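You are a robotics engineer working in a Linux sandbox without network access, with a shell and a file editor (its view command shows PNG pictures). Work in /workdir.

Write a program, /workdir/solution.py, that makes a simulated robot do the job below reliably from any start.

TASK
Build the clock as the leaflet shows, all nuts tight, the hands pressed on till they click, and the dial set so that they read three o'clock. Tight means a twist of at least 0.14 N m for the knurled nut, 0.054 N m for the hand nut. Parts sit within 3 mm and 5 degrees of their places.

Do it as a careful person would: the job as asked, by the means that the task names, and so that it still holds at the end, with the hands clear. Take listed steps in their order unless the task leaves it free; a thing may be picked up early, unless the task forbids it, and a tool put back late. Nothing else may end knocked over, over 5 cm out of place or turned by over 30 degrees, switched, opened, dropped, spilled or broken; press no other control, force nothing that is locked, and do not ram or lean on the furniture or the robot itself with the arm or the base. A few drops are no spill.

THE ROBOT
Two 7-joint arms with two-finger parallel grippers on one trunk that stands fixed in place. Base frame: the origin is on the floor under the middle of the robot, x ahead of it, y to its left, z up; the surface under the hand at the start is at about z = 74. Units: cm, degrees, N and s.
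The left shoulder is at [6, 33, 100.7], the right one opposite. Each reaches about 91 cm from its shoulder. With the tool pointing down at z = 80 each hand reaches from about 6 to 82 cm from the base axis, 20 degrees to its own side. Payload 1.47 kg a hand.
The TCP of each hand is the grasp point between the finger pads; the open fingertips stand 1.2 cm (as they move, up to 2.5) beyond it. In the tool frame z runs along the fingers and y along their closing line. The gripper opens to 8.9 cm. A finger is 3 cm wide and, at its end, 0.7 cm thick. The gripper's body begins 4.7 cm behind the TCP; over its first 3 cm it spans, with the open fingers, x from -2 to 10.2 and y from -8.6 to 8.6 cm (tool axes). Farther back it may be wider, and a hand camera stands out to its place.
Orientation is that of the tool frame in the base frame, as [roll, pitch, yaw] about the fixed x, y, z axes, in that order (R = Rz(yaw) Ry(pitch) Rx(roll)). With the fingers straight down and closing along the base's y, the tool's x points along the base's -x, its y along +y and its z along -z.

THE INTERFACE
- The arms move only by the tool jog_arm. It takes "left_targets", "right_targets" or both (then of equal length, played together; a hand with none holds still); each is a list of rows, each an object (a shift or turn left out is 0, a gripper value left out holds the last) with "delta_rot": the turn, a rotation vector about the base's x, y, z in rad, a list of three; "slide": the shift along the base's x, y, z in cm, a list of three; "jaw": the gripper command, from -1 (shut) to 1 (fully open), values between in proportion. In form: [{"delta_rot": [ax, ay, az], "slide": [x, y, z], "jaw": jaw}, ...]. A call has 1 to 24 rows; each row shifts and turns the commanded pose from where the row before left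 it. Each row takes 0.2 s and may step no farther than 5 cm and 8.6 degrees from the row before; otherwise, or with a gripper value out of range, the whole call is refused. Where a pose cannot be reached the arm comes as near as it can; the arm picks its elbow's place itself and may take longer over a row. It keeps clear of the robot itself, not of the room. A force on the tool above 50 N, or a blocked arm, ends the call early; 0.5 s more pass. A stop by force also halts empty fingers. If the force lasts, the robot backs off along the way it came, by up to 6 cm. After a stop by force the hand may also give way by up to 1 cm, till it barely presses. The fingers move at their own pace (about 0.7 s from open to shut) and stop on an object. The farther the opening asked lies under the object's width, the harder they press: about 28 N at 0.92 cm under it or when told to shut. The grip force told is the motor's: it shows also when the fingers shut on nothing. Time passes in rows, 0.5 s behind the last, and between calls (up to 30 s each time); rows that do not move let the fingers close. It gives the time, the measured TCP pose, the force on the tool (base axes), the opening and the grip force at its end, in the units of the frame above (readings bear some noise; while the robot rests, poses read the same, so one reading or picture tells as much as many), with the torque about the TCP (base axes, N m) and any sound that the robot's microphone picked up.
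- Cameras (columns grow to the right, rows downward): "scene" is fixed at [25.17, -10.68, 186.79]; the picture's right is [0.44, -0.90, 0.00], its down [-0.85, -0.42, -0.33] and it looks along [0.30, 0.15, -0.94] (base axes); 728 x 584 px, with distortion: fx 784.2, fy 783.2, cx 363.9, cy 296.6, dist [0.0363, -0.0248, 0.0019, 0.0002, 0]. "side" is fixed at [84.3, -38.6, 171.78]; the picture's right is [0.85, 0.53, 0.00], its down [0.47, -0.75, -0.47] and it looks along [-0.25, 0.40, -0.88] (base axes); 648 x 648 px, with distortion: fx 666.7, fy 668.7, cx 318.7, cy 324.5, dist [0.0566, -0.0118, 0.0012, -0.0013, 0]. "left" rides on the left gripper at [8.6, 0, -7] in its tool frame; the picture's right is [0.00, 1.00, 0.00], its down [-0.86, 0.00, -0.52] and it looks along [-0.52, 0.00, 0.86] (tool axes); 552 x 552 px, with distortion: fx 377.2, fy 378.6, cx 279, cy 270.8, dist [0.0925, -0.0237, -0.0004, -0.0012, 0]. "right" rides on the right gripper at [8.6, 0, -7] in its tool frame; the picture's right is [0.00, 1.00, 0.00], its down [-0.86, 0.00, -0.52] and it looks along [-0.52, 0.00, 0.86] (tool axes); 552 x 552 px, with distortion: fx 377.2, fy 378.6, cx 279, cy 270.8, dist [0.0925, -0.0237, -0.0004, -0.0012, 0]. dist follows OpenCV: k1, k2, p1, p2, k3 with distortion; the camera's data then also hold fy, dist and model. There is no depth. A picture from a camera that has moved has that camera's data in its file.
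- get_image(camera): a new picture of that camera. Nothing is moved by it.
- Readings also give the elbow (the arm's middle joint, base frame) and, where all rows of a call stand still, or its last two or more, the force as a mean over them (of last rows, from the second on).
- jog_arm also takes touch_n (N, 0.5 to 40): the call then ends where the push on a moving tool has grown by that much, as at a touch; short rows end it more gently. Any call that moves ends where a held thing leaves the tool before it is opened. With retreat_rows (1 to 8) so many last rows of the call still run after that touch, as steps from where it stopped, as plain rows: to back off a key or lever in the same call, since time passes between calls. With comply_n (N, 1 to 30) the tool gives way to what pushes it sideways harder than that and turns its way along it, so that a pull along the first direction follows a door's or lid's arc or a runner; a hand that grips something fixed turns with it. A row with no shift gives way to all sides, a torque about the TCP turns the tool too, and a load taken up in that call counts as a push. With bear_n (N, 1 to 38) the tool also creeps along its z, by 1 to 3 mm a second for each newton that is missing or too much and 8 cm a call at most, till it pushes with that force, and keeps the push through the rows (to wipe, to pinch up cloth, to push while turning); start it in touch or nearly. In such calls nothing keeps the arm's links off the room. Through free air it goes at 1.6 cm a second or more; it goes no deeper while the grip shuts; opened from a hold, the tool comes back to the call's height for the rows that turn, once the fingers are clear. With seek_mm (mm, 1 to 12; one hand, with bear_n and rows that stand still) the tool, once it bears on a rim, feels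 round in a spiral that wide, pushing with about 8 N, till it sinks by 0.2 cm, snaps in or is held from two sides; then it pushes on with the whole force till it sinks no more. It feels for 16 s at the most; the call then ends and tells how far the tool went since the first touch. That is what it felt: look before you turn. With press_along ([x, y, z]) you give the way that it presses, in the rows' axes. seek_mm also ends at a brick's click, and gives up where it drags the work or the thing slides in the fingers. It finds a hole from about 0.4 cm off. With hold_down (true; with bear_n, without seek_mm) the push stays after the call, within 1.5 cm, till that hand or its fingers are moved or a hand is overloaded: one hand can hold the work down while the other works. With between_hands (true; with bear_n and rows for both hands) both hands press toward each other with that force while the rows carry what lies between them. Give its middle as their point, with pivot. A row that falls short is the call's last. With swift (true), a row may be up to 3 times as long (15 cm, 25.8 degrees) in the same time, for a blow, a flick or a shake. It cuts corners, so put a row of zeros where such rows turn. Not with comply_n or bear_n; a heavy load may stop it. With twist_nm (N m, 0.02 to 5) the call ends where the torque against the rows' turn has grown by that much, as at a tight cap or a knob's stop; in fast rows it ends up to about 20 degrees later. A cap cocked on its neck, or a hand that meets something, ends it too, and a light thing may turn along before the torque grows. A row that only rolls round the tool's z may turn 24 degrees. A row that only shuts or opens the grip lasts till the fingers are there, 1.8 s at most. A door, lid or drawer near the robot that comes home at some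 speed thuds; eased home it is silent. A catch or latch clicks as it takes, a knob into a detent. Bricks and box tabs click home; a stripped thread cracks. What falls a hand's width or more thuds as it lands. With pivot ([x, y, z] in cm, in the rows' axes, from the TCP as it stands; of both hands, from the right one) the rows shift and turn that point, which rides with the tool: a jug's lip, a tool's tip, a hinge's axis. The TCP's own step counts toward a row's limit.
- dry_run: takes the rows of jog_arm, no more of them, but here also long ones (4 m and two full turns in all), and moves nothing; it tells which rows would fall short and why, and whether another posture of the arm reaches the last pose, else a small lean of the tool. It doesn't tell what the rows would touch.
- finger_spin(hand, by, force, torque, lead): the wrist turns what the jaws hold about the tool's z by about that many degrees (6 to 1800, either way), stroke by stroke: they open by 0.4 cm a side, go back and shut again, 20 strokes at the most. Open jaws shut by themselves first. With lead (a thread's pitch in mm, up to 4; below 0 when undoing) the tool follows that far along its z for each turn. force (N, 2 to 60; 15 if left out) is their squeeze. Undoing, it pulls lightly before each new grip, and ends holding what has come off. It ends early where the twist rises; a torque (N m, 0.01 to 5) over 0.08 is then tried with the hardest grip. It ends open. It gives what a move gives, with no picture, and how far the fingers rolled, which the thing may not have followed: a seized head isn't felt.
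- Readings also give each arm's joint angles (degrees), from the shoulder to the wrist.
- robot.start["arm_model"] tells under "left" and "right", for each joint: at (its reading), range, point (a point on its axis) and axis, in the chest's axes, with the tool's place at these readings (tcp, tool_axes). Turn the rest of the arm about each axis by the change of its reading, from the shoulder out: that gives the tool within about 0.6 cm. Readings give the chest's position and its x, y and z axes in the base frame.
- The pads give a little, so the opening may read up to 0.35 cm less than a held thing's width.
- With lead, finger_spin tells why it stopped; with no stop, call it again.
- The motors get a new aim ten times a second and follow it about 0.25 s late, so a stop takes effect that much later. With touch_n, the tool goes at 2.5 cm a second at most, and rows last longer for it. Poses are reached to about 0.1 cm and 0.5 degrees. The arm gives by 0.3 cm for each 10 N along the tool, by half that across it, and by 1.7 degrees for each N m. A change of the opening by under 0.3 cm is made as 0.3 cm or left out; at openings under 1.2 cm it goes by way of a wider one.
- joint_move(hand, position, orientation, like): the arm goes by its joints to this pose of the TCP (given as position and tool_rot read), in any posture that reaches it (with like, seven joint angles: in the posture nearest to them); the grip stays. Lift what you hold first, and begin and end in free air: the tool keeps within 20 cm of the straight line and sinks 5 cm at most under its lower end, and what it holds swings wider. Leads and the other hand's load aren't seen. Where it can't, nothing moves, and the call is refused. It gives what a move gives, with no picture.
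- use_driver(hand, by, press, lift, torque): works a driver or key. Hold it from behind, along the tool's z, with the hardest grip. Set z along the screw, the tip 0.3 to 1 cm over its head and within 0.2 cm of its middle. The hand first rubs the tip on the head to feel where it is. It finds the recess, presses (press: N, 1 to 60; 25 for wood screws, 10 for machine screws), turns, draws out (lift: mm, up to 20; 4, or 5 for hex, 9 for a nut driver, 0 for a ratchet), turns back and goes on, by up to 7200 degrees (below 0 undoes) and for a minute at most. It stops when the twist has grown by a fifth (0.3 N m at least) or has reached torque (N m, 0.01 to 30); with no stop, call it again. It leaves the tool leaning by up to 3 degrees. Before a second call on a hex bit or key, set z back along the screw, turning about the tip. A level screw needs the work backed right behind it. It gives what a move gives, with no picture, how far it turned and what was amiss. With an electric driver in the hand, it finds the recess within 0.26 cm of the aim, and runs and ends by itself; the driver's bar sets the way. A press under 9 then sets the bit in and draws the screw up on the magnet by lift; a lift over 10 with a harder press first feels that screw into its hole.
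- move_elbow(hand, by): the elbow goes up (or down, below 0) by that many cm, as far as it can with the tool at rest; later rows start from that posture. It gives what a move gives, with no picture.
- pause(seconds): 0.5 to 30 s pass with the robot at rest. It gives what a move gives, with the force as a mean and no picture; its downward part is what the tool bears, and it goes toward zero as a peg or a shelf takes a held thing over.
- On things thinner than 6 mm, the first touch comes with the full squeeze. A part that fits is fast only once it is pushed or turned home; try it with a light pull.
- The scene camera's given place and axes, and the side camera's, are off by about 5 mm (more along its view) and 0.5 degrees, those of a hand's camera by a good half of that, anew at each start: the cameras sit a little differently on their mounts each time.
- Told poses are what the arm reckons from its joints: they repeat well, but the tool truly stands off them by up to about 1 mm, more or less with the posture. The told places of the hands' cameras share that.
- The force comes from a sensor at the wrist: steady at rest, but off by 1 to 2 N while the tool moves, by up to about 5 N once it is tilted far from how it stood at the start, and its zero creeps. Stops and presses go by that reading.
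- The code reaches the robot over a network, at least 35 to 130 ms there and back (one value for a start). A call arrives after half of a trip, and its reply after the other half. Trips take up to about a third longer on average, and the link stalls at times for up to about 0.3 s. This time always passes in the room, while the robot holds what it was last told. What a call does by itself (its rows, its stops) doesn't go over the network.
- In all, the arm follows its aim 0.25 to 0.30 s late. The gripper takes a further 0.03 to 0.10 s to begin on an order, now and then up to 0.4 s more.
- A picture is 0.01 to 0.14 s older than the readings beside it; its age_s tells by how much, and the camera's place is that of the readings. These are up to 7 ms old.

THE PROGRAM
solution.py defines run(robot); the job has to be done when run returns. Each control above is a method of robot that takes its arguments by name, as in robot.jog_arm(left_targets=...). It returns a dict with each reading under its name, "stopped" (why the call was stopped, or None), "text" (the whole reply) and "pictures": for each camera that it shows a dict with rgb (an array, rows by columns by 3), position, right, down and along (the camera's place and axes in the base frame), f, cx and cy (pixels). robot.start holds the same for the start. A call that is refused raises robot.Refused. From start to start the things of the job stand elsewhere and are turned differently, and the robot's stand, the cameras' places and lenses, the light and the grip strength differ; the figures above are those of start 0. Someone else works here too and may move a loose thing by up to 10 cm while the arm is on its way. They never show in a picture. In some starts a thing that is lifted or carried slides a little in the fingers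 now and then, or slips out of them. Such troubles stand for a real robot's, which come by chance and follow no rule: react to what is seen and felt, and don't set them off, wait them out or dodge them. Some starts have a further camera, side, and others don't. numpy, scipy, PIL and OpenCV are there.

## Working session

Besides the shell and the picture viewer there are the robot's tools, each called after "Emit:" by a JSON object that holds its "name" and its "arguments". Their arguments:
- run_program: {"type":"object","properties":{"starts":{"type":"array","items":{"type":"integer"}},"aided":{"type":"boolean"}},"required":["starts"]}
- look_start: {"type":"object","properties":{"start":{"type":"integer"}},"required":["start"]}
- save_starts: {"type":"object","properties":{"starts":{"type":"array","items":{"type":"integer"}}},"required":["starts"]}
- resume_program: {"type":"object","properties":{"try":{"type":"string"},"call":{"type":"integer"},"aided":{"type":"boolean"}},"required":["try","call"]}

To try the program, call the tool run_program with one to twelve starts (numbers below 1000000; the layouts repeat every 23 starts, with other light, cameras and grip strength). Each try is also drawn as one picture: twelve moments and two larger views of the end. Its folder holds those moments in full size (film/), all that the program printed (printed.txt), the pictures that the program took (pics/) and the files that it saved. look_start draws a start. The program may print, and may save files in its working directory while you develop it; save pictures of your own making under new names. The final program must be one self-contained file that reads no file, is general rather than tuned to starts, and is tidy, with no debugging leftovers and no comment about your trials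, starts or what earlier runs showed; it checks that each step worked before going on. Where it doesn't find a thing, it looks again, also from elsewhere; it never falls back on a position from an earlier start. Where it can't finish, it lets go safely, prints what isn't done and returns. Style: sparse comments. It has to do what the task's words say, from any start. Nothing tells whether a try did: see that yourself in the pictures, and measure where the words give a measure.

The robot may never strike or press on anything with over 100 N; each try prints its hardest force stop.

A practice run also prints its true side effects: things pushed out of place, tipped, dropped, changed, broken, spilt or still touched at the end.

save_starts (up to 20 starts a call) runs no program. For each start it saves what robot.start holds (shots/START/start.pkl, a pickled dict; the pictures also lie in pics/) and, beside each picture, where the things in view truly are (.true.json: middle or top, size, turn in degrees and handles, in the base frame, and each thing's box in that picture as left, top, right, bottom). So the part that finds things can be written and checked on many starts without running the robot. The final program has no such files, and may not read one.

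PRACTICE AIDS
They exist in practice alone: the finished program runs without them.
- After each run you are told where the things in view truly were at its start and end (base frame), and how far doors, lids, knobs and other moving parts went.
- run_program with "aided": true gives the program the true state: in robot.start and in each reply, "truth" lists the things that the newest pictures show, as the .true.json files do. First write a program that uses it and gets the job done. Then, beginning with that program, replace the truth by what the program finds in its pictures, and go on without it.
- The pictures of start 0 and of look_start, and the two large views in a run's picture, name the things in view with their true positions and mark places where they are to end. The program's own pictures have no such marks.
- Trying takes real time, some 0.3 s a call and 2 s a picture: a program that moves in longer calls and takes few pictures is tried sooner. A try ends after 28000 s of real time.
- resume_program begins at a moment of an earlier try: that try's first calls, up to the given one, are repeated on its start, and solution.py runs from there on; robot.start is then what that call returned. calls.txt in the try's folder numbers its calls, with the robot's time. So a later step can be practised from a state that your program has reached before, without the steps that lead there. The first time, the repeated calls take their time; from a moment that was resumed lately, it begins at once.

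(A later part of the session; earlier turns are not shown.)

```bash
cd /workdir; cat dev/src/d_find.py
```

```text
# ---------------------------------------------------------------- finding things

BOARD_TOP, REST_TOP = TABLE + 1.0, TABLE + 1.4
LARGE = ("plinth", "board", "front plate", "chapter ring")
HUBS = ("barrel", "centre wheel", "copper wheel", "escape wheel", "anchor")
HANDS = ("hour hand", "minute hand")
LIKELY = 0.22
CELL_XS, CELL_YS = np.arange(26.0, 100), np.arange(-66.0, 70)
CELLS = grid(CELL_XS, CELL_YS)


@dataclass(eq=False)
class Thing:
    kind: str
    pose: np.ndarray
    score: float = 1.0
    astray: bool = False    # lying on the clock, at whatever height

    @property
    def shape(self):
        return SHAPES[self.kind]

    @property
    def middle(self):
        return apply(self.pose, self.shape.middle)

    def credit(self):
        """The score, less for an attitude in which things seldom lie."""
        return self.score - np.interp(tilt(self.pose), (20, 90, 150), (0, 0.02, 0.1))

    def cloud(self):
        return apply(self.pose, self.shape.cloud)

    def pieces(self):
        """The cloud in convex pieces."""
        if self.kind == "plinth":
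            return [self.cloud()[self.shape.cloud[:, 2] < 2.5]]
        if self.kind != "chapter ring":
            return [self.cloud()]
        bearings = np.degrees(np.arctan2(self.shape.cloud[:, 1], self.shape.cloud[:, 0]))
        return [self.cloud()[np.abs(wrap(bearings - middle)) < 18] for middle in range(0, 360, 30)]

    def resembles(self, other):
        return (self.kind == other.kind and np.linalg.norm(self.middle - other.middle) < 1.5
                and abs(tilt(self.pose) - tilt(other.pose)) < 30)

    def covers(self, cells, margin=0.0):
        """Which table cells lie under the thing's outline."""
        hull = ConvexHull(self.cloud()[:, :2]).equations
        return (cells @ hull[:, :2].T + hull[:, 2]).max(1) < margin


def cell_index(points):
    cells = np.round(points[..., :2] - CELLS[0]).astype(int)
    return tuple(np.moveaxis(np.clip(cells, 0, (len(CELL_XS) - 1, len(CELL_YS) - 1)), -1, 0))


def height_map(cloud):
    heights = np.full((len(CELL_XS), len(CELL_YS)), TABLE, np.float32)
    np.maximum.at(heights, cell_index(cloud), cloud[:, 2])
    return heights


def at_rest(shape, pose):
    """The pose tipped about the shape's middle till it can lie like that on a flat top; None if that is far."""
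    lean = tilt(pose)
    rest = min([0] + [tilt(attitude) for attitude in shape.attitudes], key=lambda rest: abs(rest - lean))
    if abs(rest - lean) > (10 if rest else 20):
        return None
    hinge = np.cross(Z, pose[:3, 2])
    middle = frame(apply(pose, shape.middle))
    return middle @ turn(hinge / (np.linalg.norm(hinge) + 1e-12), rest - lean) @ inverse(middle) @ pose


def laid(shape, attitude, yaws):
    """Poses at these yaws with the shape's middle over the origin and its lowest point at height 0."""
    x, y, _ = apply(attitude, shape.middle)
    rest = shift(-x, -y, -apply(attitude, shape.cloud)[:, 2].min()) @ attitude
    return np.array([turn(Z, yaw) @ rest for yaw in yaws])


def material_share(views, points, colour, grain):
    total, count = np.zeros(len(points)), np.zeros(len(points))
    for view in views:
        shares, seen = view.shares_at(points, view.level_for(points.mean(0), grain))
        total += shares[:, colour] * seen
        count += seen
    return total / np.maximum(count, 1)


def best_yaw(shape, pose, views, yaws, grain):
    poses = np.array([pose @ turn(Z, yaw) for yaw in yaws])
    return poses[agreement(shape, poses, views, grain).argmax()]


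def dial_yaw(pose, views):
    """Turns the ring's pose till the holes match and its y axis points at the red twelve."""
    shape = SHAPES["chapter ring"]
    pose = best_yaw(shape, pose, windows(shape, pose, views), np.arange(0, 180, 1.0), 0.12)
    numeral = np.pad(grid(span(-0.5, 0.5, 0.1), span(4.1, 4.9, 0.1)), ((0, 0), (0, 1)), constant_values=0.3)

    def redness(candidate):
        colours = np.log(np.vstack([view.colours_at(apply(candidate, numeral)) for view in views]) + 8.0)
        return np.mean(colours[:, 0] - colours[:, 1]) if len(colours) else -np.inf

    return max((pose, pose @ turn(Z, 180)), key=redness)


def windows(shape, pose, views, margin=1.0):
    """The thing's surroundings in the pictures of the one hand that sees it best: two hands disagree a little."""
    radius = np.linalg.norm(shape.cloud - shape.middle, axis=1).max() + margin
    parts = [part for view in views if (part := view.window(apply(pose, shape.middle), radius))]
    sides = [[part for part in parts if part.side == side] for side in ("left", "right")]
    return max(sides, key=lambda side: sum(np.count_nonzero(part.clear) for part in side))


def grains_for(kind, pose, views, slack):
    scale = max(view.scale_at(pose[:3, 3]) for view in views)
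    finest = max(0.1 if kind in HUBS[:4] else 0.05, 0.75 / scale)
    coarsest = max(2 * finest, SHAPES[kind].grain * min(1.0, 1.5 * slack))
    return [grain for grain in (0.7, 0.4, 0.2, 0.1, 0.05) if finest <= grain <= coarsest]


def tops_under(kind, point, large):
    """The heights on which a thing at this place may be resting."""
    tops = [TABLE, REST_TOP] if kind in LARGE[2:] else [TABLE]
    for thing in large:
        if thing.kind == "board" and kind not in LARGE[:2]:
            margin = max(1.0, SHAPES[kind].radius)
            if thing.covers(point[None, :2], -margin)[0]:
                return [BOARD_TOP]
            if thing.covers(point[None, :2], 0.7)[0]:
                tops.append(BOARD_TOP)
    return tops


def settle(kind, pose, views, tops, slack=1.0):
    """The best fit near a rough pose, resting on one of the tops (None: at any height); lying flat if that fits."""
    shape = SHAPES[kind]
    views = windows(shape, pose, views)
    if not views:
        return Thing(kind, pose, 0.0)
    grains, reach = grains_for(kind, pose, views, slack), 1.5 * shape.grain * slack
    spin = np.degrees(reach / shape.radius) if shape.period else 0
    leaning, level, benefit = [], [], 0.07 if kind in ("bell", *HANDS) else 0.02 + 0.04 / shape.radius
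    for top in tops:
        rise = 2 * reach if top is None else 0
        if kind not in LARGE[:2]:
            axes = frame(apply(pose, shape.middle), pose[:3, :3])
            along = reach * np.hypot(pose[0, :3], pose[1, :3]).round(1) + rise * np.abs(pose[2, :3])
            spread = (*along, 9 * slack, 9 * slack, spin if tilt(pose) < 30 or not spin else 15 * slack)
            leaning.append(Thing(kind, *fit(shape, pose, views, spread, grains, axes, top, 0.002)))
        if (rest := at_rest(shape, pose if tilt(pose) < 20 else leaning[-1].pose)) is not None:
            spread = (reach, reach, rise, 0, 0, spin if tilt(pose) < 20 else 4)
            level.append(Thing(kind, *fit(shape, rest, views, spread, grains, top=top)))
    return max(level + leaning, key=lambda thing: thing.score + benefit * (thing in level))


def flipped(shape, pose):
    """The pose end for end, with the wheel where it was."""
    return pose @ shift(z=shape.middle[2] - 0.15) @ turn(Y, 180) @ shift(z=0.15 - shape.middle[2])


def likeliest(things, views):
    """The best of several fits at one spot; a fit that leaves some of its colour uncovered counts for less."""
    if len(things) == 1:
        return things[0]
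    views = windows(things[0].shape, things[0].pose, views, 1.5)

    def uncovered(thing):
        outside, total = 0.0, 1.0
        for view in views:
            covered = np.zeros_like(view.clear)
            covered[tuple(view.indices(thing.cloud(), 0)[::-1])] = 1
            covered = cv2.dilate(covered, np.ones([int(0.6 * view.scale_at(thing.middle)) | 1] * 2))
            colour = (view.maps(0)[2][..., thing.shape.colour] > 128) & (view.clear > 0)
            outside, total = outside + np.count_nonzero(colour > covered), total + np.count_nonzero(colour)
        return outside / total

    return max(things, key=lambda thing: thing.credit() - 0.45 * uncovered(thing))


def identify(kind, pose, views, tops):
    """Fits a rough pose, trying the turns that a rough search may have confused."""
    shape = SHAPES[kind]
    if kind == "plinth":
        pose = settle(kind, settle(kind, pose, views, tops).pose, views, tops, 0.2).pose
        ends = [fit(posts(), pose @ turn(Z, yaw), windows(shape, pose, views), (0.1, 0.1, 0.1, 0, 0, 0.4), (0.2, 0.1))
                for yaw in (0, 180)]
        return settle(kind, max(ends, key=lambda end: end[1])[0], views, tops, 0.2)
    if kind == "chapter ring":
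        return settle(kind, dial_yaw(settle(kind, pose, views, tops).pose, views), views, tops, 0.3)
    views = windows(shape, pose, views, 2.0)
    poses = [pose, flipped(shape, pose)] if tilt(pose) > 30 and kind in HUBS else [pose]
    if shape.period and kind not in LARGE:
        sectors = np.split(np.arange(0, 360, 3), 4 if tilt(pose) > 30 else 1)
        poses = [best_yaw(shape, p, views, yaws, shape.grain) for p in poses for yaws in sectors]
    return likeliest([settle(kind, p, views, tops) for p in poses], views)


def search(kind, views, large, cells=CELLS, toppled=False, keep=3, heights=None):
    """The likeliest poses of a kind of thing over these cells, best first.

    It rests beside or on the large things, or else at about the given heights.
    """
    shape = SHAPES[kind]
    if toppled:
        attitudes = np.vstack([laid(shape, a, range(0, 360, 18)) for a in shape.attitudes])
    else:
        step = 360 if kind == "chapter ring" else 130 * shape.grain / shape.radius if kind in LARGE else 15
        attitudes = laid(shape, np.eye(4), np.arange(0, shape.period or 1, step))
    lift = np.mean(attitudes[:, 2, :3] @ shape.middle + attitudes[:, 2, 3])
    radius = {"chapter ring": 4.7, "plinth": 5, "board": 6, "front plate": 1.8}.get(kind)
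    probes = np.vstack([spokes(6) * (radius or 0.7), spokes(6, 0.5) * (radius or 0.8 * shape.radius)])
    feet = footholds(kind, large, cells) if heights is None else np.c_[cells, heights]
    if len(feet):
        share = material_share(views, (feet[:, None] + probes + lift * Z).reshape(-1, 3), shape.colour, 0.5)
        feet = feet[share.reshape(-1, 2, 6).mean(2).max(1) > (0.5 if kind in LARGE else 0.08)]
    if not len(feet):
        return []
    count = round(0.65 / shape.grain)
    within = (np.arange(count) + 0.5) / count - 0.5
    feet = (feet[:, None] + np.c_[grid(within, within), np.zeros(count ** 2)]).reshape(-1, 3)
    scores = np.zeros((len(feet), len(attitudes)))
    for part in np.array_split(np.arange(len(feet)), scores.size // 20000 + 1):
        poses = np.repeat(attitudes[None], len(part), 0)
        poses[:, :, :3, 3] += feet[part, None]
        scores[part] = agreement(shape, poses.reshape(-1, 4, 4), views, shape.grain, True).reshape(len(part), -1)
    found, peaks = [], scores.max(1)
    while len(found) < keep and peaks.max() > max(0.1, 0.4 * scores.max()):
        near = (np.linalg.norm(feet - feet[peaks.argmax()], axis=1) < 1.3 + 0.2 * shape.radius) & (peaks > 0)
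        peaks[near], local, fits = 0, scores[near], []
        tops = tops_under(kind, feet[near][local.max(1).argmax()], large) if heights is None else [None]
        for _ in range(4 if toppled else 1):
            foot, attitude = np.unravel_index(local.argmax(), local.shape)
            fits.append(identify(kind, frame(feet[near][foot]) @ attitudes[attitude], views, tops))
            local[:, attitudes[:, :3, 2] @ attitudes[attitude, :3, 2] > 0.9] = 0
        found.append(likeliest(fits, views))
    return sorted(found, key=Thing.credit, reverse=True)


def footholds(kind, large, cells):
    """Where a kind of thing may rest: on the table or the board, but not under another large thing."""
    for thing in large:
        if thing.kind not in ("board", kind):
            cells = cells[~thing.covers(cells, -0.7)]
    heights = np.full(len(cells), TABLE + 0.7 if kind in LARGE[2:] else TABLE)
    for thing in large:
        if thing.kind == "board" != kind:
            heights[thing.covers(cells)] = BOARD_TOP
    return np.c_[cells, heights]


def assign(kinds, candidates):
    """One candidate for each kind, no two at one spot, with the best sum of scores."""
    spots = []
    for thing in sorted(candidates, key=Thing.credit, reverse=True):
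        near = [spot for spot in spots if np.linalg.norm((spot[0].middle - thing.middle)[:2])
                < (1.4 if max(tilt(thing.pose), tilt(spot[0].pose)) < 30 else 2.4)]
        if near:
            near[0].append(thing)
        else:
            spots.append([thing])
    best = [[next((t for t in spot if t.kind == kind), None) for spot in spots] for kind in kinds]
    gains = np.array([[max(0, t.credit() - LIKELY) ** 2 if t else 0 for t in row] for row in best])
    pairs = zip(*linear_sum_assignment(gains.reshape(len(kinds), len(spots)), maximize=True))
    return [best[row][column] for row, column in pairs if gains[row, column] > 0]


def hemmed_in(thing, views):
    """How much of a blue part's surroundings is not seen to be bare: the edge of a box can look like a blade."""
    if thing.shape.colour != BLUE:
        return 0.0
    around = thing.middle[:2] + grid(*[np.arange(-7, 7, 0.4)] * 2)
    gaps = cKDTree(thing.cloud()[:, :2]).query(around)[0]
    halo = at_height(around[(gaps > 0.6) & (gaps < 1.4)], thing.middle[2])
    return max(0.0, 0.75 - sum(material_share(views, halo, colour, 0.2).mean() for colour in (GREEN, WOOD)))


def take_stock(kinds, views, clock, doubts, within_reach):
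    """The board and those of the listed parts that the pictures show beside the clock.

    doubts are things that did not stand a closer look; the same kind at the same place counts for less.
    """
    def finds(kind, *where, **how):
        things = search(kind, views, large, *where, **how)
        for thing in things:
            thing.score -= 0.12 * sum(thing.resembles(doubt) for doubt in doubts) + hemmed_in(thing, views)
        return sorted(things, key=Thing.credit, reverse=True)

    large = clock[:1]
    for kind in LARGE[1:]:
        if kind == "board" or kind in kinds:
            large += [thing for thing in finds(kind, keep=2)[:1] if thing.score > 0.3]
    # Small parts lie on the board or among bare cells; what looks like one on a box, on print or on the clock does not.
    ground = Ground(views, large + clock[1:])
    level = ground.bare | np.any([thing.covers(CELLS) for thing in large], 0)
    level = cv2.blur(level.reshape(len(CELL_XS), -1) * 1.0, (9, 9)).ravel() > 0.4
    cells = CELLS[within_reach & level & (ground.heights < 5)]
    views = [view.without(piece for thing in clock for piece in thing.pieces()) for view in views]
    small = [kind for kind in kinds if kind not in LARGE]
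    candidates = [thing for kind in dict.fromkeys(small) for thing in finds(kind, cells, keep=3 + small.count(kind))]
    sure = [thing for thing in assign(small, candidates)
            if thing.score > (0.55 if thing.kind in HANDS else 0.42) and tilt(thing.pose) < 25]
    # The others are looked for in all attitudes, with the sure ones blanked out.
    for thing in sure:
        small.remove(thing.kind)
        cells = cells[cKDTree(thing.cloud()[:, :2]).query(cells)[0] > 0.7]
    views = [view.without(thing.cloud() for thing in sure) for view in views]
    candidates = [thing for kind in dict.fromkeys(small) for toppled in (False, True)
                  for thing in finds(kind, cells, toppled, keep=2 + small.count(kind))]
    return large[1:] + sure + assign(small, candidates)


def search_astray(kind, views, clock, doubts):
    """A part of this kind that lies somewhere on the clock, or None."""
    heights = cv2.morphologyEx(height_map(np.vstack([thing.cloud() for thing in clock])), cv2.MORPH_OPEN, np.ones((3, 3)))
    if kind in LARGE:
        heights = cv2.dilate(heights, np.ones((9, 9)))
    cells = CELLS[clock[0].covers(CELLS, 1.0)]
    found = [thing for toppled in (False, True)[:1 + (kind not in LARGE)]
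             for thing in search(kind, views, [], cells, toppled, 5, heights[cell_index(cells)])
             if not any(thing.resembles(other) for other in clock + doubts)]
    best = max(found, key=Thing.credit, default=None)
    return Thing(kind, best.pose, best.score, True) if best and best.credit() > 0.3 else None


def fit_clock(pose, fitted, view, load=None):
    """The plinth's pose near a known one, from those edges of it and of the parts on it that are in sight."""
    shape = Shape(BRASS, SHAPES["plinth"].middle, SHAPES["plinth"].radius)
    if load:
        view = view.without(apply(view.tool, piece) for piece in load.pieces())
    uncovered = view
    for thing in fitted[::-1] + [Thing("plinth", np.eye(4))]:
        if thing.kind in LARGE + ("knurled nut",):
            edges = thing.shape.edges.copy()
            edges[:, :12] = (edges[:, :12].reshape(-1, 3) @ thing.pose[:3, :3].T).reshape(-1, 12)
            edges[:, :3] += thing.pose[:3, 3]
            edges[:, 13] *= 1 if thing.kind in LARGE else 0.3
            u, v = view.indices(apply(pose, edges[:, :3]), 0)
            shape.edges = np.vstack([shape.edges, edges[uncovered.clear[v, u] > 0]])
        uncovered = uncovered.without(apply(pose, piece) for piece in thing.pieces())
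    start = shift(z=TABLE - pose[2, 3]) @ pose
    if not len(shape.edges):
        return Thing("plinth", start, 0.0)
    return Thing("plinth", *fit(shape, start, [view], (0.2, 0.2, 0.06, 0, 0, 1.0), (0.2, 0.1, 0.05), trust=0.006))


class Ground:
    """Which table cells are bare, and how high it stands on those that no known thing explains."""

    def __init__(self, views, things):
        cells = grid(*(np.arange(axis[0], axis[-1] + 1, 0.5) for axis in (CELL_XS, CELL_YS)))
        floor = np.c_[cells, np.full(len(cells), TABLE + 0.3)]
        known = np.vstack([thing.cloud() for thing in things] + [np.zeros((0, 3))])
        sighted, bare, strange, blue = np.zeros((4, len(cells)), bool)
        for view in views:
            shares, seen = view.shares_at(floor, 1)
            explained = np.zeros(view.rgb.shape[:2], np.uint8)
            explained[tuple(view.indices(known, 0)[::-1])] = 1
            explained = cv2.dilate(explained, np.ones((11, 11), np.uint8))
            sighted |= seen
            bare |= seen & (shares[:, GREEN] > 0.5)
            strange |= seen & (explained[tuple(view.indices(floor, 0)[::-1])] == 0)
            blue |= seen & (shares[:, BLUE] > 0.5)
        size = 2 * len(CELL_XS), 2 * len(CELL_YS)
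        taken = cv2.morphologyEx((strange & ~bare).reshape(size).astype(np.uint8), cv2.MORPH_OPEN, np.ones((2, 2)))
        # Blue patches are taken to be a box that goes on out of sight, other bulky ones a leaning card.
        box = cv2.morphologyEx(taken * blue.reshape(size), cv2.MORPH_OPEN, np.ones((6, 6)))
        for _ in range(12):
            box = cv2.dilate(box, np.ones((3, 3))) * ~bare.reshape(size) * (taken | ~sighted.reshape(size))
        taken |= box
        bulky = cv2.morphologyEx(taken, cv2.MORPH_OPEN, np.ones((15, 15))) | box
        run = np.zeros(size)
        for row in range(1, len(run)):
            run[row] = (run[row - 1] + 0.5) * bulky[row]
        heights = np.where(box, 11, np.clip(1.8 * run, REST_TOP - TABLE, 27)) * taken
        self.heights, self.bare = heights[::2, ::2].ravel(), bare.reshape(size)[::2, ::2].ravel()
        low = (taken > bulky).ravel()
        tops = np.c_[CELLS, TABLE + self.heights][bulky[::2, ::2].ravel() > 0]
        posts = tops[(tops[:, :2] % 2 == 0).all(1)]
        sides = [posts[posts[:, 2] > z] * (X + Y) + z * Z for z in TABLE + np.arange(2, 26, 3)]
        self.low, self.bulky = at_height(cells[low], REST_TOP), np.vstack([tops, *sides])
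```

```bash
cd /workdir; cat dev/src/e_arm.py dev/src/f_plan.py
```

```text
# ---------------------------------------------------------------- the arms

CRUISE, POISED, LIFT = 97.0, 4.5, 3.0


class Setback(Exception):
    """A step went wrong in a way that a new look and a new try may mend."""


class Refusal(Setback):
    """The robot would not make a move."""


class Arm:
    """One arm: its reach, its moves, its gripper and its camera."""

    def __init__(self, robot, side):
        self.robot, self.side, self.reply = robot, side, robot.start
        model = robot.start["arm_model"][side]
        chest = frame(robot.start["chest position"], np.array(robot.start["chest axes"]).T)
        self.zero, self.limits = np.radians(model["at"]), np.radians(model["range"])
        self.points, axes = apply(chest, model["point"]), np.array(model["axis"]) @ chest[:3, :3].T
        self.axes = axes / np.linalg.norm(axes, axis=1, keepdims=True)
        self.tool = chest @ frame(model["tcp"], np.array(model["tool_axes"]).T)
        self.shoulder = self.points[1, :2]
        self.home = self.lookout(42, 43 if side == "left" else -47)
        self.pose = self.measured()
        self.mount, self.green, self.held = None, None, None

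    @staticmethod
    def lookout(x, y, z=110):
        """The pose that has the camera at this place, looking straight down."""
        pose = aimed(0, 31)
        return frame(np.array([x, y, z]) - apply(pose, CAMERA[:3, 3])) @ pose

    def chain(self, angles):
        """For rows of joint angles: the tool's poses, and each joint's point and axis."""
        links, points, axes = np.tile(np.eye(4), (len(angles), 1, 1)), [], []
        for point, axis, change in zip(self.points, self.axes, (angles - self.zero).T):
            points.append(links[:, :3, :3] @ point + links[:, :3, 3])
            axes.append(links[:, :3, :3] @ axis)
            joint = np.tile(np.eye(4), (len(angles), 1, 1))
            joint[:, :3, :3] = Rotation.from_rotvec(np.outer(change, axis)).as_matrix()
            joint[:, :3, 3] = point - joint[:, :3, :3] @ point
            links = links @ joint
        return links @ self.tool, np.stack(points, 1), np.stack(axes, 1)

    def reach(self, poses):
        """For each pose: whether it is reached with the elbow straight up, the joint angles, and the wrist."""
        poses, moving = np.array(poses), [0, 1, 3, 4, 5]
        angles = np.tile([0, 0.2, 0, 1.7, 0, 1.2, 0], (len(poses), 1))
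        x, y = (poses[:, :2, 3] - self.shoulder).T
        angles[:, 0] = np.arctan2(y, x) * np.sign(self.axes[0, 2])
        for _ in range(30):
            tools, points, axes = self.chain(angles)
            along, axes, levers = tools[:, None, :3, 2], axes[:, moving], tools[:, None, :3, 3] - points[:, moving]
            error = np.c_[(poses - tools)[:, :3, 3] / 30, (poses - tools)[:, :3, 2]]
            if np.abs(error).max() < 1e-4:
                break
            slope = np.concatenate([np.cross(axes, levers) / 30, np.cross(axes, along)], 2)
            step = np.linalg.solve(slope @ slope.transpose(0, 2, 1) + 3e-4 * np.eye(5), slope @ error[..., None])[..., 0]
            angles[:, moving] += step / np.maximum(1, np.abs(step).max(1, keepdims=True) / 0.4)
        roll = tools[:, :3, :3].transpose(0, 2, 1) @ poses[:, :3, :3]
        angles[:, 6] = np.arctan2(roll[:, 1, 0], roll[:, 0, 0]) * np.sign(self.axes[6] @ self.tool[:3, 2])
        within = ((angles > self.limits[:, 0] + 0.1) & (angles < self.limits[:, 1] - 0.1)).all(1)
        wrists = points[:, 4]
        within &= (wrists[:, 0] > 14) & (np.linalg.norm(wrists[:, :2] - self.shoulder * (1, -1), axis=1) > 27)
        return within & (np.abs(error).max(1) < 1e-3) & (angles[:, 3] > 0.5), np.degrees(angles), wrists

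    def first_reached(self, poses):
        return next((pose for pose, reached in zip(poses, self.reach(poses)[0]) if reached), None)

    def leaves_free(self, poses):
        """Which poses of the other hand are well clear of this one while it is parked."""
        return np.linalg.norm(poses[:, :2, 3] - self.home[:2, 3], axis=1) > 23

    def standing_back(self, pose):
        """Where the camera has a good view of what the fingers are to take at this pose."""
        inward = self.shoulder - pose[:2, 3]
        inward /= np.linalg.norm(inward)
        poses = [shift(*inward * nearer) @ pose @ shift(z=-back) for back in (11, 8) for nearer in (0, 1.5, 3, 5)]
        return next(iter(np.array(poses)[self.reach(poses)[0]]), pose @ shift(z=-POISED))

    def read(self, name):
        return self.reply[f"{self.side}_{name}"]

    def measured(self):
        return frame(self.read("position"), Rotation.from_euler("xyz", self.read("tool_rot"), degrees=True).as_matrix())

    def command(self, control, aim=None, **arguments):
        """Makes a call and tells why it stopped, if it did. A pose that was reached is known better than it reads."""
        try:
            self.reply = getattr(self.robot, control)(**arguments)
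        except self.robot.Refused as refusal:
            raise Refusal(f"the {self.side} arm refused a move: {refusal}") from None
        self.pose = self.measured()
        if aim is not None and apart(aim, self.pose) < 0.2 and np.linalg.norm(rotation_between(aim, self.pose)) < 0.012:
            self.pose = aim
        stopped = self.reply["stopped"]
        if self.held and (self.read("opening") < self.held.grip.width / 2 or "left the tool" in str(stopped)):
            kind, self.held = self.held.kind, None
            raise Setback(f"the {kind} slipped out of the fingers")
        return stopped

    def jog(self, rows, aim=None, **options):
        for part in np.array_split(rows, (len(rows) + 23) // 24):
            if stopped := self.command("jog_arm", aim, **{f"{self.side}_targets": list(part)}, **options):
                return stopped
        return None

    def glide(self, *poses, step=3.0, opening=None, **options):
        """Goes straight through the poses, easing in and out, and tells why it stopped, if it did."""
        rows = []
        for last, pose in zip((self.pose, *poses), poses):
            slide, spin = pose[:3, 3] - last[:3, 3], rotation_between(last, pose)
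            count = int(1.4 * max(np.linalg.norm(slide) / step, np.degrees(np.linalg.norm(spin)) / 8)) + 1
            rows += [jog_row(slide * share, spin * share) for share in easing(count)]
        if opening is not None:
            rows[0]["jaw"] = jaw(opening)
        stopped = self.jog(rows + [{}], poses[-1], **options)
        if "left the tool" in str(stopped):
            # No part is held: the fingers only came off something that they had been touching.
            return self.glide(poses[-1], step=step, opening=opening, **options)
        return stopped

    def follow(self, path):
        """Goes along closely spaced poses, one to a row; tells whether it got to the last."""
        if apart(self.pose, path[0]) > 0.5:
            self.go(path[0], step=2.0)
        rows = [jog_row(b[:3, 3] - a[:3, 3], rotation_between(a, b)) for a, b in zip([self.pose, *path[1:]], path[1:])]
        self.jog(rows + [{}], path[-1])
        return apart(self.pose, path[-1]) < 1 and np.linalg.norm(rotation_between(self.pose, path[-1])) < 0.05

    def go(self, *poses, **options):
        if stopped := self.glide(*poses, **options):
            raise Setback(f"the {self.side} arm did not get through: {stopped}")

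    def lift(self, height, step, **options):
        """Goes straight up and tells whether nothing held the tool back."""
        goal = shift(z=height) @ self.pose
        if (bearing := self.read("force")[2]) > 2:
            self.jog([jog_row(0.03 * bearing * Z)])
        return not self.glide(goal, step=step, touch_n=8, **options)

    def way_up(self, pose):
        """Two poses: straight up from this one as far as the arm goes, then at cruising height."""
        rises = np.arange(CRUISE - pose[2, 3], 0, -1.5)
        high = self.first_reached([shift(z=rise) @ pose for rise in (*rises, 0)])
        inward = self.shoulder - pose[:2, 3]
        distance = np.linalg.norm(inward)
        over = self.first_reached([shift(*inward * max(0, 1 - limit / distance), max(0, CRUISE - pose[2, 3])) @ pose
                                   for limit in range(64, 30, -4)])
        return [pose if high is None else high] + ([] if over is None else [over])

    def rise(self):
        way = self.way_up(self.pose)
        if apart(way[-1], self.pose) > 1.5:
            self.go(*way)

    def swing(self, pose, halvings=3):
        """Goes to a pose by the joints, in shorter stages if the robot finds no way."""
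        reached, angles, _ = self.reach([pose])
        if not reached[0]:
            raise Refusal(f"the {self.side} arm cannot reach a pose")
        orientation = Rotation.from_matrix(pose[:3, :3]).as_euler("xyz", degrees=True)
        try:
            stopped = self.command("joint_move", pose, hand=self.side, position=pose[:3, 3].tolist(),
                                   orientation=orientation.tolist(), like=angles[0].tolist())
        except Refusal:
            if not halvings:
                raise
            halfway = self.chain(np.radians(angles + self.read("joint angles")) / 2)[0][0]
            self.swing(self.way_up(halfway)[-1], halvings - 1)
            return self.swing(pose, halvings - 1)
        if stopped:
            raise Setback(f"the {self.side} arm did not get through: {stopped}")

    def travel(self, pose, **options):
        """Goes to a pose by way of the cruising height."""
        self.rise()
        way = self.way_up(pose)
        self.swing(way[-1])
        self.go(*way[-2::-1], pose, **options)

    def park(self):
        if apart(self.pose, self.home) > 1:
            self.rise()
            self.swing(self.home)

    def grip(self, opening):
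        self.jog([{"jaw": jaw(opening)}], self.pose)
        return self.read("opening")

    def picture(self):
        return self.robot.get_image(camera=self.side)["pictures"][self.side]

    def view(self, picture):
        return View(picture, self.mount, self.green, self.read("opening"), self.side)

    def look(self):
        view = self.view(self.picture())
        self.pose = view.tool
        return view


def jaw(opening):
    return float(np.clip(2 * opening / OPEN - 1, -1, 1))


def jog_row(slide, spin=np.zeros(3)):
    return {"slide": np.array(slide, float).tolist(), "delta_rot": np.array(spin, float).tolist()}


def easing(count):
    """The shares of a way for so many rows, small at both ends."""
    shares = np.sin(np.pi * (np.arange(count) + 1) / (count + 1)) ** 0.5
    return shares / shares.sum()


# ---------------------------------------------------------------- grasps

@dataclass
class Grip:
    """Where the fingers take a part: on a band of its round wall, from low to high above its foot."""
    width: float
    low: float
    high: float
    steepest: float = 0     # the lean of the tool with which the part may still be fitted
    facing: float = None    # the side of the part that should be turned to the camera
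    offset: float = 0       # from the part's axis, along the closing line

    @property
    def opening(self):
        return self.width + 1.5


GRIPS = {
    "barrel": Grip(1.2, 2.7, 4.2, 10), "centre wheel": Grip(1.2, 2.7, 4.2, 10),
    "copper wheel": Grip(1.2, 2.8, 4.2, 10), "escape wheel": Grip(1.2, 3.15, 4.2, 10),
    "anchor": Grip(1.2, 3.15, 4.2, 10, facing=-90), "front plate": Grip(1.4, 0.6, 1.7, 10, facing=90),
    "knurled nut": Grip(2.17, 0.25, 1.2), "hand nut": Grip(1.65, 0.25, 1.05), "bell": Grip(4.74, 0.1, 0.5, 10),
    "chapter ring": Grip(2.59, -0.4, 0.3, 30, offset=4.52),
    "hour hand": Grip(1.42, 0.35, 1.0, facing=0), "minute hand": Grip(1.42, 0.35, 1.0, facing=90),
}
# Where a toppled part may be taken at any pitch, only to be turned: width, height, distance from the axis, bearing.
UPPER_HUB = (1.2, 3.6)
WAISTS = {
    "barrel": [(5.44, 0.43), UPPER_HUB], "centre wheel": [(4.4, 1.8), UPPER_HUB],
    "copper wheel": [(3.76, 2.25), UPPER_HUB], "escape wheel": [(3.16, 2.77), UPPER_HUB],
    "anchor": [(1.2, 1.2), UPPER_HUB, (0.5, 2.8, 1.7, -36.4), (0.5, 2.8, 1.7, -143.6)],
    "bell": [(4.74, 0.3)], "knurled nut": [(2.17, 0.6)], "hand nut": [(1.65, 0.55)],
    **{hand: [(1.42, 0.3), (1.42, 0.75)] for hand in HANDS},
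}
AZIMUTHS = 24
PITCHES = (0, 10, -10, 20, -20, 30, -30, 40, -40, 50, -50, 60, 70)
# The lean from which a part that is let go still falls onto its foot.
STEADY = {kind: 7 if kind in HUBS[1:] else 52 if kind in ("bell", *HANDS) else 38 for kind in GRIPS}


@dataclass(eq=False)
class Load(Thing):
    """A part in the fingers, with its pose in the tool's frame."""
    grip: Grip = None
    origin: np.ndarray = None   # the tool's pose where the part was taken
    gauged: np.ndarray = None   # its pose when the view was taken
    view: View = None

    @property
    def pitch(self):
        return np.degrees(np.arctan2(self.pose[0, 2], -self.pose[2, 2]))


def azimuths(thing, count):
    uphill = np.degrees(np.arctan2(thing.pose[2, 1], thing.pose[2, 0])) if tilt(thing.pose) > 25 else 0
    return uphill + np.arange(count) * 360 / count


def grasps(thing):
    """The tool's poses in the part's frame, with their pitch against its axis and a small cost for each."""
    grip, shape = GRIPS[thing.kind], thing.shape
    low = max(grip.low, TABLE + 0.06 - thing.pose[2, 3]) if tilt(thing.pose) < 5 else grip.low
    poses, pitches, costs = [], [], []
    for pitch, aside in [(pitch, 0) for pitch in PITCHES] + [(0, 0.9), (0, -0.9)]:
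        # The finger's lowest corner stays at the band's foot, and the pad still covers the band's upper half.
        angle, band = np.radians(abs(pitch)), 0.65 * (grip.high - low)
        behind = min(1.58, band * (np.cos(angle) - 0.55) / np.sin(angle)) if pitch else 0
        side = np.sign(pitch)
        finger = shift(aside - side * behind, 0, low) @ aimed(0, pitch) @ shift(side * 1.58, 0, -tip(grip.width))
        for azimuth in azimuths(thing, AZIMUTHS):
            away = 0 if grip.facing is None else abs(wrap(azimuth - grip.facing, shape.period)) / shape.period
            for offset in {grip.offset, -grip.offset}:
                poses.append(turn(Z, azimuth) @ shift(y=offset) @ finger)
                pitches.append(pitch)
                costs.append(1.5 * away + 1.5 * (pitch > 60) + 4 * abs(aside))
    return grip, np.array(poses), np.array(pitches), np.array(costs)


def waist_grasps(thing, width, height, distance=0, bearing=None):
    """Like grasps, but from all round one of the part's waists, wherever the part itself is not in the way."""
    shape = thing.shape
    bearings = azimuths(thing, AZIMUTHS if shape.period else 2) if bearing is None else (bearing, bearing + 180)
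    waist = frame(apply(turn(Z, bearing or 0), (distance, 0, height)))
    pitches = [pitch for pitch in range(-170, 181, 10) if abs(pitch) > 30]
    pads = np.array([(0, 0.9), (0, 0.5), (0.95, 0.45), (-0.95, 0.45), (1.25, 0.55), (-1.25, 0.55)])
    approaches = np.array([waist @ turn(Z, azimuth) @ aimed(0, pitch) for azimuth in bearings for pitch in pitches])
    downward = approaches[:, :, 2] @ thing.pose[2] < -0.4
    offsets = [shift(aside, 0, depth - tip(width)) for aside, depth in pads]
    poses = (approaches[downward, None] @ offsets).reshape(-1, 4, 4)
    pitches = np.repeat(np.tile(pitches, len(bearings))[downward], len(pads))
    costs = np.tile(2 + pads[:, 0] ** 2 - pads[:, 1], downward.sum())
    x, y, z = np.moveaxis((shape.cloud - poses[:, None, :3, 3]) @ poses[:, :3, :3], -1, 0)
    blocked = (z < -3.8) | (np.abs(x) < 1.78) & (np.abs(y) > width / 2 + 0.16) & (z < tip(width) + 0.2)
    free = ~blocked.any(1)
    return Grip(width, height - 0.15, height + 0.15), poses[free], pitches[free], costs[free]


def righting_cost(kind, lean):
    """The trouble that is left after a part is let go at this lean."""
    return 2 * lean / STEADY[kind] if lean <= STEADY[kind] else 10 + lean / 12


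def swept_boxes(closed, opened):
    """One half of the gripper as it shuts, with a margin round its body."""
    fingers = np.stack([finger_boxes(closed)[:4, 0], finger_boxes(opened)[:4, 1]], 1)
    fingers[0, 1, 2] = tip(closed)
    return np.vstack([fingers, BODY_BOXES + [[-0.6], [0.6]]])


def lowest_point(tools, boxes):
    corners = corners_of(np.vstack([boxes, boxes * [1, -1, 1]])).reshape(-1, 3)
    return (tools[..., 2, :3] @ corners.T).min(-1) + tools[..., 2, 3]


def clearance(tool, wrist, boxes, cloud):
    """How near the gripper comes to the cloud; below 0.1 is too near."""
    lowest = lowest_point(tool, boxes)
    if wrist[2] < TABLE + 7.5:
        return 0.0
    cloud = cloud[cloud[:, 2] > lowest - 0.07]
    if (np.sum((cloud - wrist) ** 2, 1) < 7 ** 2).any():
        return 0.0
    points = apply(inverse(tool), cloud)
    points[:, 1] = np.abs(points[:, 1])
    points = points[((points < boxes.max((0, 1)) + 1.5) & (points > boxes.min((0, 1)) - 1.5)).all(1)]
    outside = np.maximum(np.maximum(boxes[:, :1] - points, points - boxes[:, 1:]), 0)
    return float(np.sqrt(np.min(np.sum(outside ** 2, 2), initial=2.25)))


def tool_costs(arm, other, tools, beside, boxes, cloud):
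    """How awkward each tool pose is; infinite unless it and the poses beside it are reached and free."""
    costs = np.full(len(tools), np.inf)
    use = np.flatnonzero((lowest_point(tools, boxes) > TABLE + 0.03) & other.leaves_free(tools))
    if not len(use):
        return costs
    reached, angles, wrists = arm.reach(np.vstack([poses[use] for poses in (tools, *beside)]))
    elbows = angles[:, 3].reshape(-1, len(use)).min(0)
    for i in np.flatnonzero(reached.reshape(-1, len(use)).all(0)):
        gap = clearance(tools[use[i]], wrists[i], boxes, cloud)
        if gap > 0.1:
            posture = (angles[i, 6] / 160) ** 4 + max(0, 50 - elbows[i]) / 20 + np.interp(angles[i, 5], (10, 30), (2.5, 0))
            costs[use[i]] = 4 * (1 - gap / 1.5) ** 3 + posture
    return costs


def curve(start, goal, swing, bulge):
    """Closely spaced poses at height 0 that bend to one side while the tool swings about the vertical."""
    rest = rotation_between(start, turn(Z, -swing) @ goal)
    way = (goal - start)[:2, 3]
    length = np.linalg.norm(way)
    count = int(1.3 * max(np.hypot(length, 3 * bulge) / 3.5, np.hypot(swing, np.degrees(np.linalg.norm(rest))) / 8)) + 2
    shares = np.cumsum(np.r_[0, easing(count)])
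    path = np.array([turn(Z, swing * share) @ frame(rotation=Rotation.from_rotvec(rest * share).as_matrix())
                     @ frame(rotation=start[:3, :3]) for share in shares])
    aside = np.array([-way[1], way[0]]) * bulge / max(length, 1.0)
    path[:, :2, 3] = start[:2, 3] + np.outer(shares, way) + np.outer(4 * shares * (1 - shares), aside)
    return path


def low_path(arm, other, goal, cloud, ground):
    """Poses that take the load to the goal just over the cloud, round bulky things and mostly over the bare table."""
    start, load = arm.pose, arm.held
    heights = np.maximum(cv2.dilate(height_map(cloud), np.ones((5, 5))), TABLE + 1.0) + 1.2
    perils = 8 * cv2.blur(1.0 - ground.bare.reshape(heights.shape), (7, 7), borderType=cv2.BORDER_REPLICATE)
    boxes = np.vstack([finger_boxes(load.grip.width), BODY_BOXES])
    body = np.vstack([load.cloud()[::3]] + [at_height(grid(span(x0, x1, 2), span(y0, y1, 2)), z)
                                            for (x0, y0, _), (x1, y1, z) in boxes])
    yaw = wrap(np.degrees(np.arctan2(goal[1, 1], goal[0, 1]) - np.arctan2(start[1, 1], start[0, 1])))
    options = []
    for swing in (yaw, yaw - np.copysign(360, yaw)):
        for bulge in (0, 6, -6, 12, -12, 19, -19):
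            path = curve(start, goal, swing, bulge)
            points = body @ path[:, :3, :3].transpose(0, 2, 1) + path[:, None, :3, 3]
            needed = (heights[cell_index(points)] - points[..., 2]).max(1)
            needed[[0, -1]] = np.maximum(needed[[0, -1]], (start[2, 3], goal[2, 3]))
            rows = np.arange(len(path))
            path[:, 2, 3] = (needed - 1.8 * np.maximum(0, np.abs(rows - rows[:, None]) - 1)).max(1)
            falls = points[..., 2].min(1) + path[:, 2, 3] - TABLE
            options.append((np.sum(falls + perils[cell_index(path[:, :3, 3])]), path))
    boxes = np.vstack([boxes, [[load.cloud().min(0), load.cloud().max(0)]]])
    boxes[-1, 1, 1] = np.abs(boxes[-1, :, 1]).max()
    for _, path in sorted(options, key=lambda option: option[0]):
        reached, angles, wrists = arm.reach(path)
        over_table = path[:, 0, 3] > min(30, start[0, 3], goal[0, 3]) - 0.5
        if ((reached & over_table & other.leaves_free(path)).all() and np.abs(np.diff(angles, axis=0)).max() < 30
                and all(clearance(tool, wrist, boxes, ground.bulky) > 0.3 for tool, wrist in zip(path[2:-2], wrists[2:]))):
            return path
    return None
```

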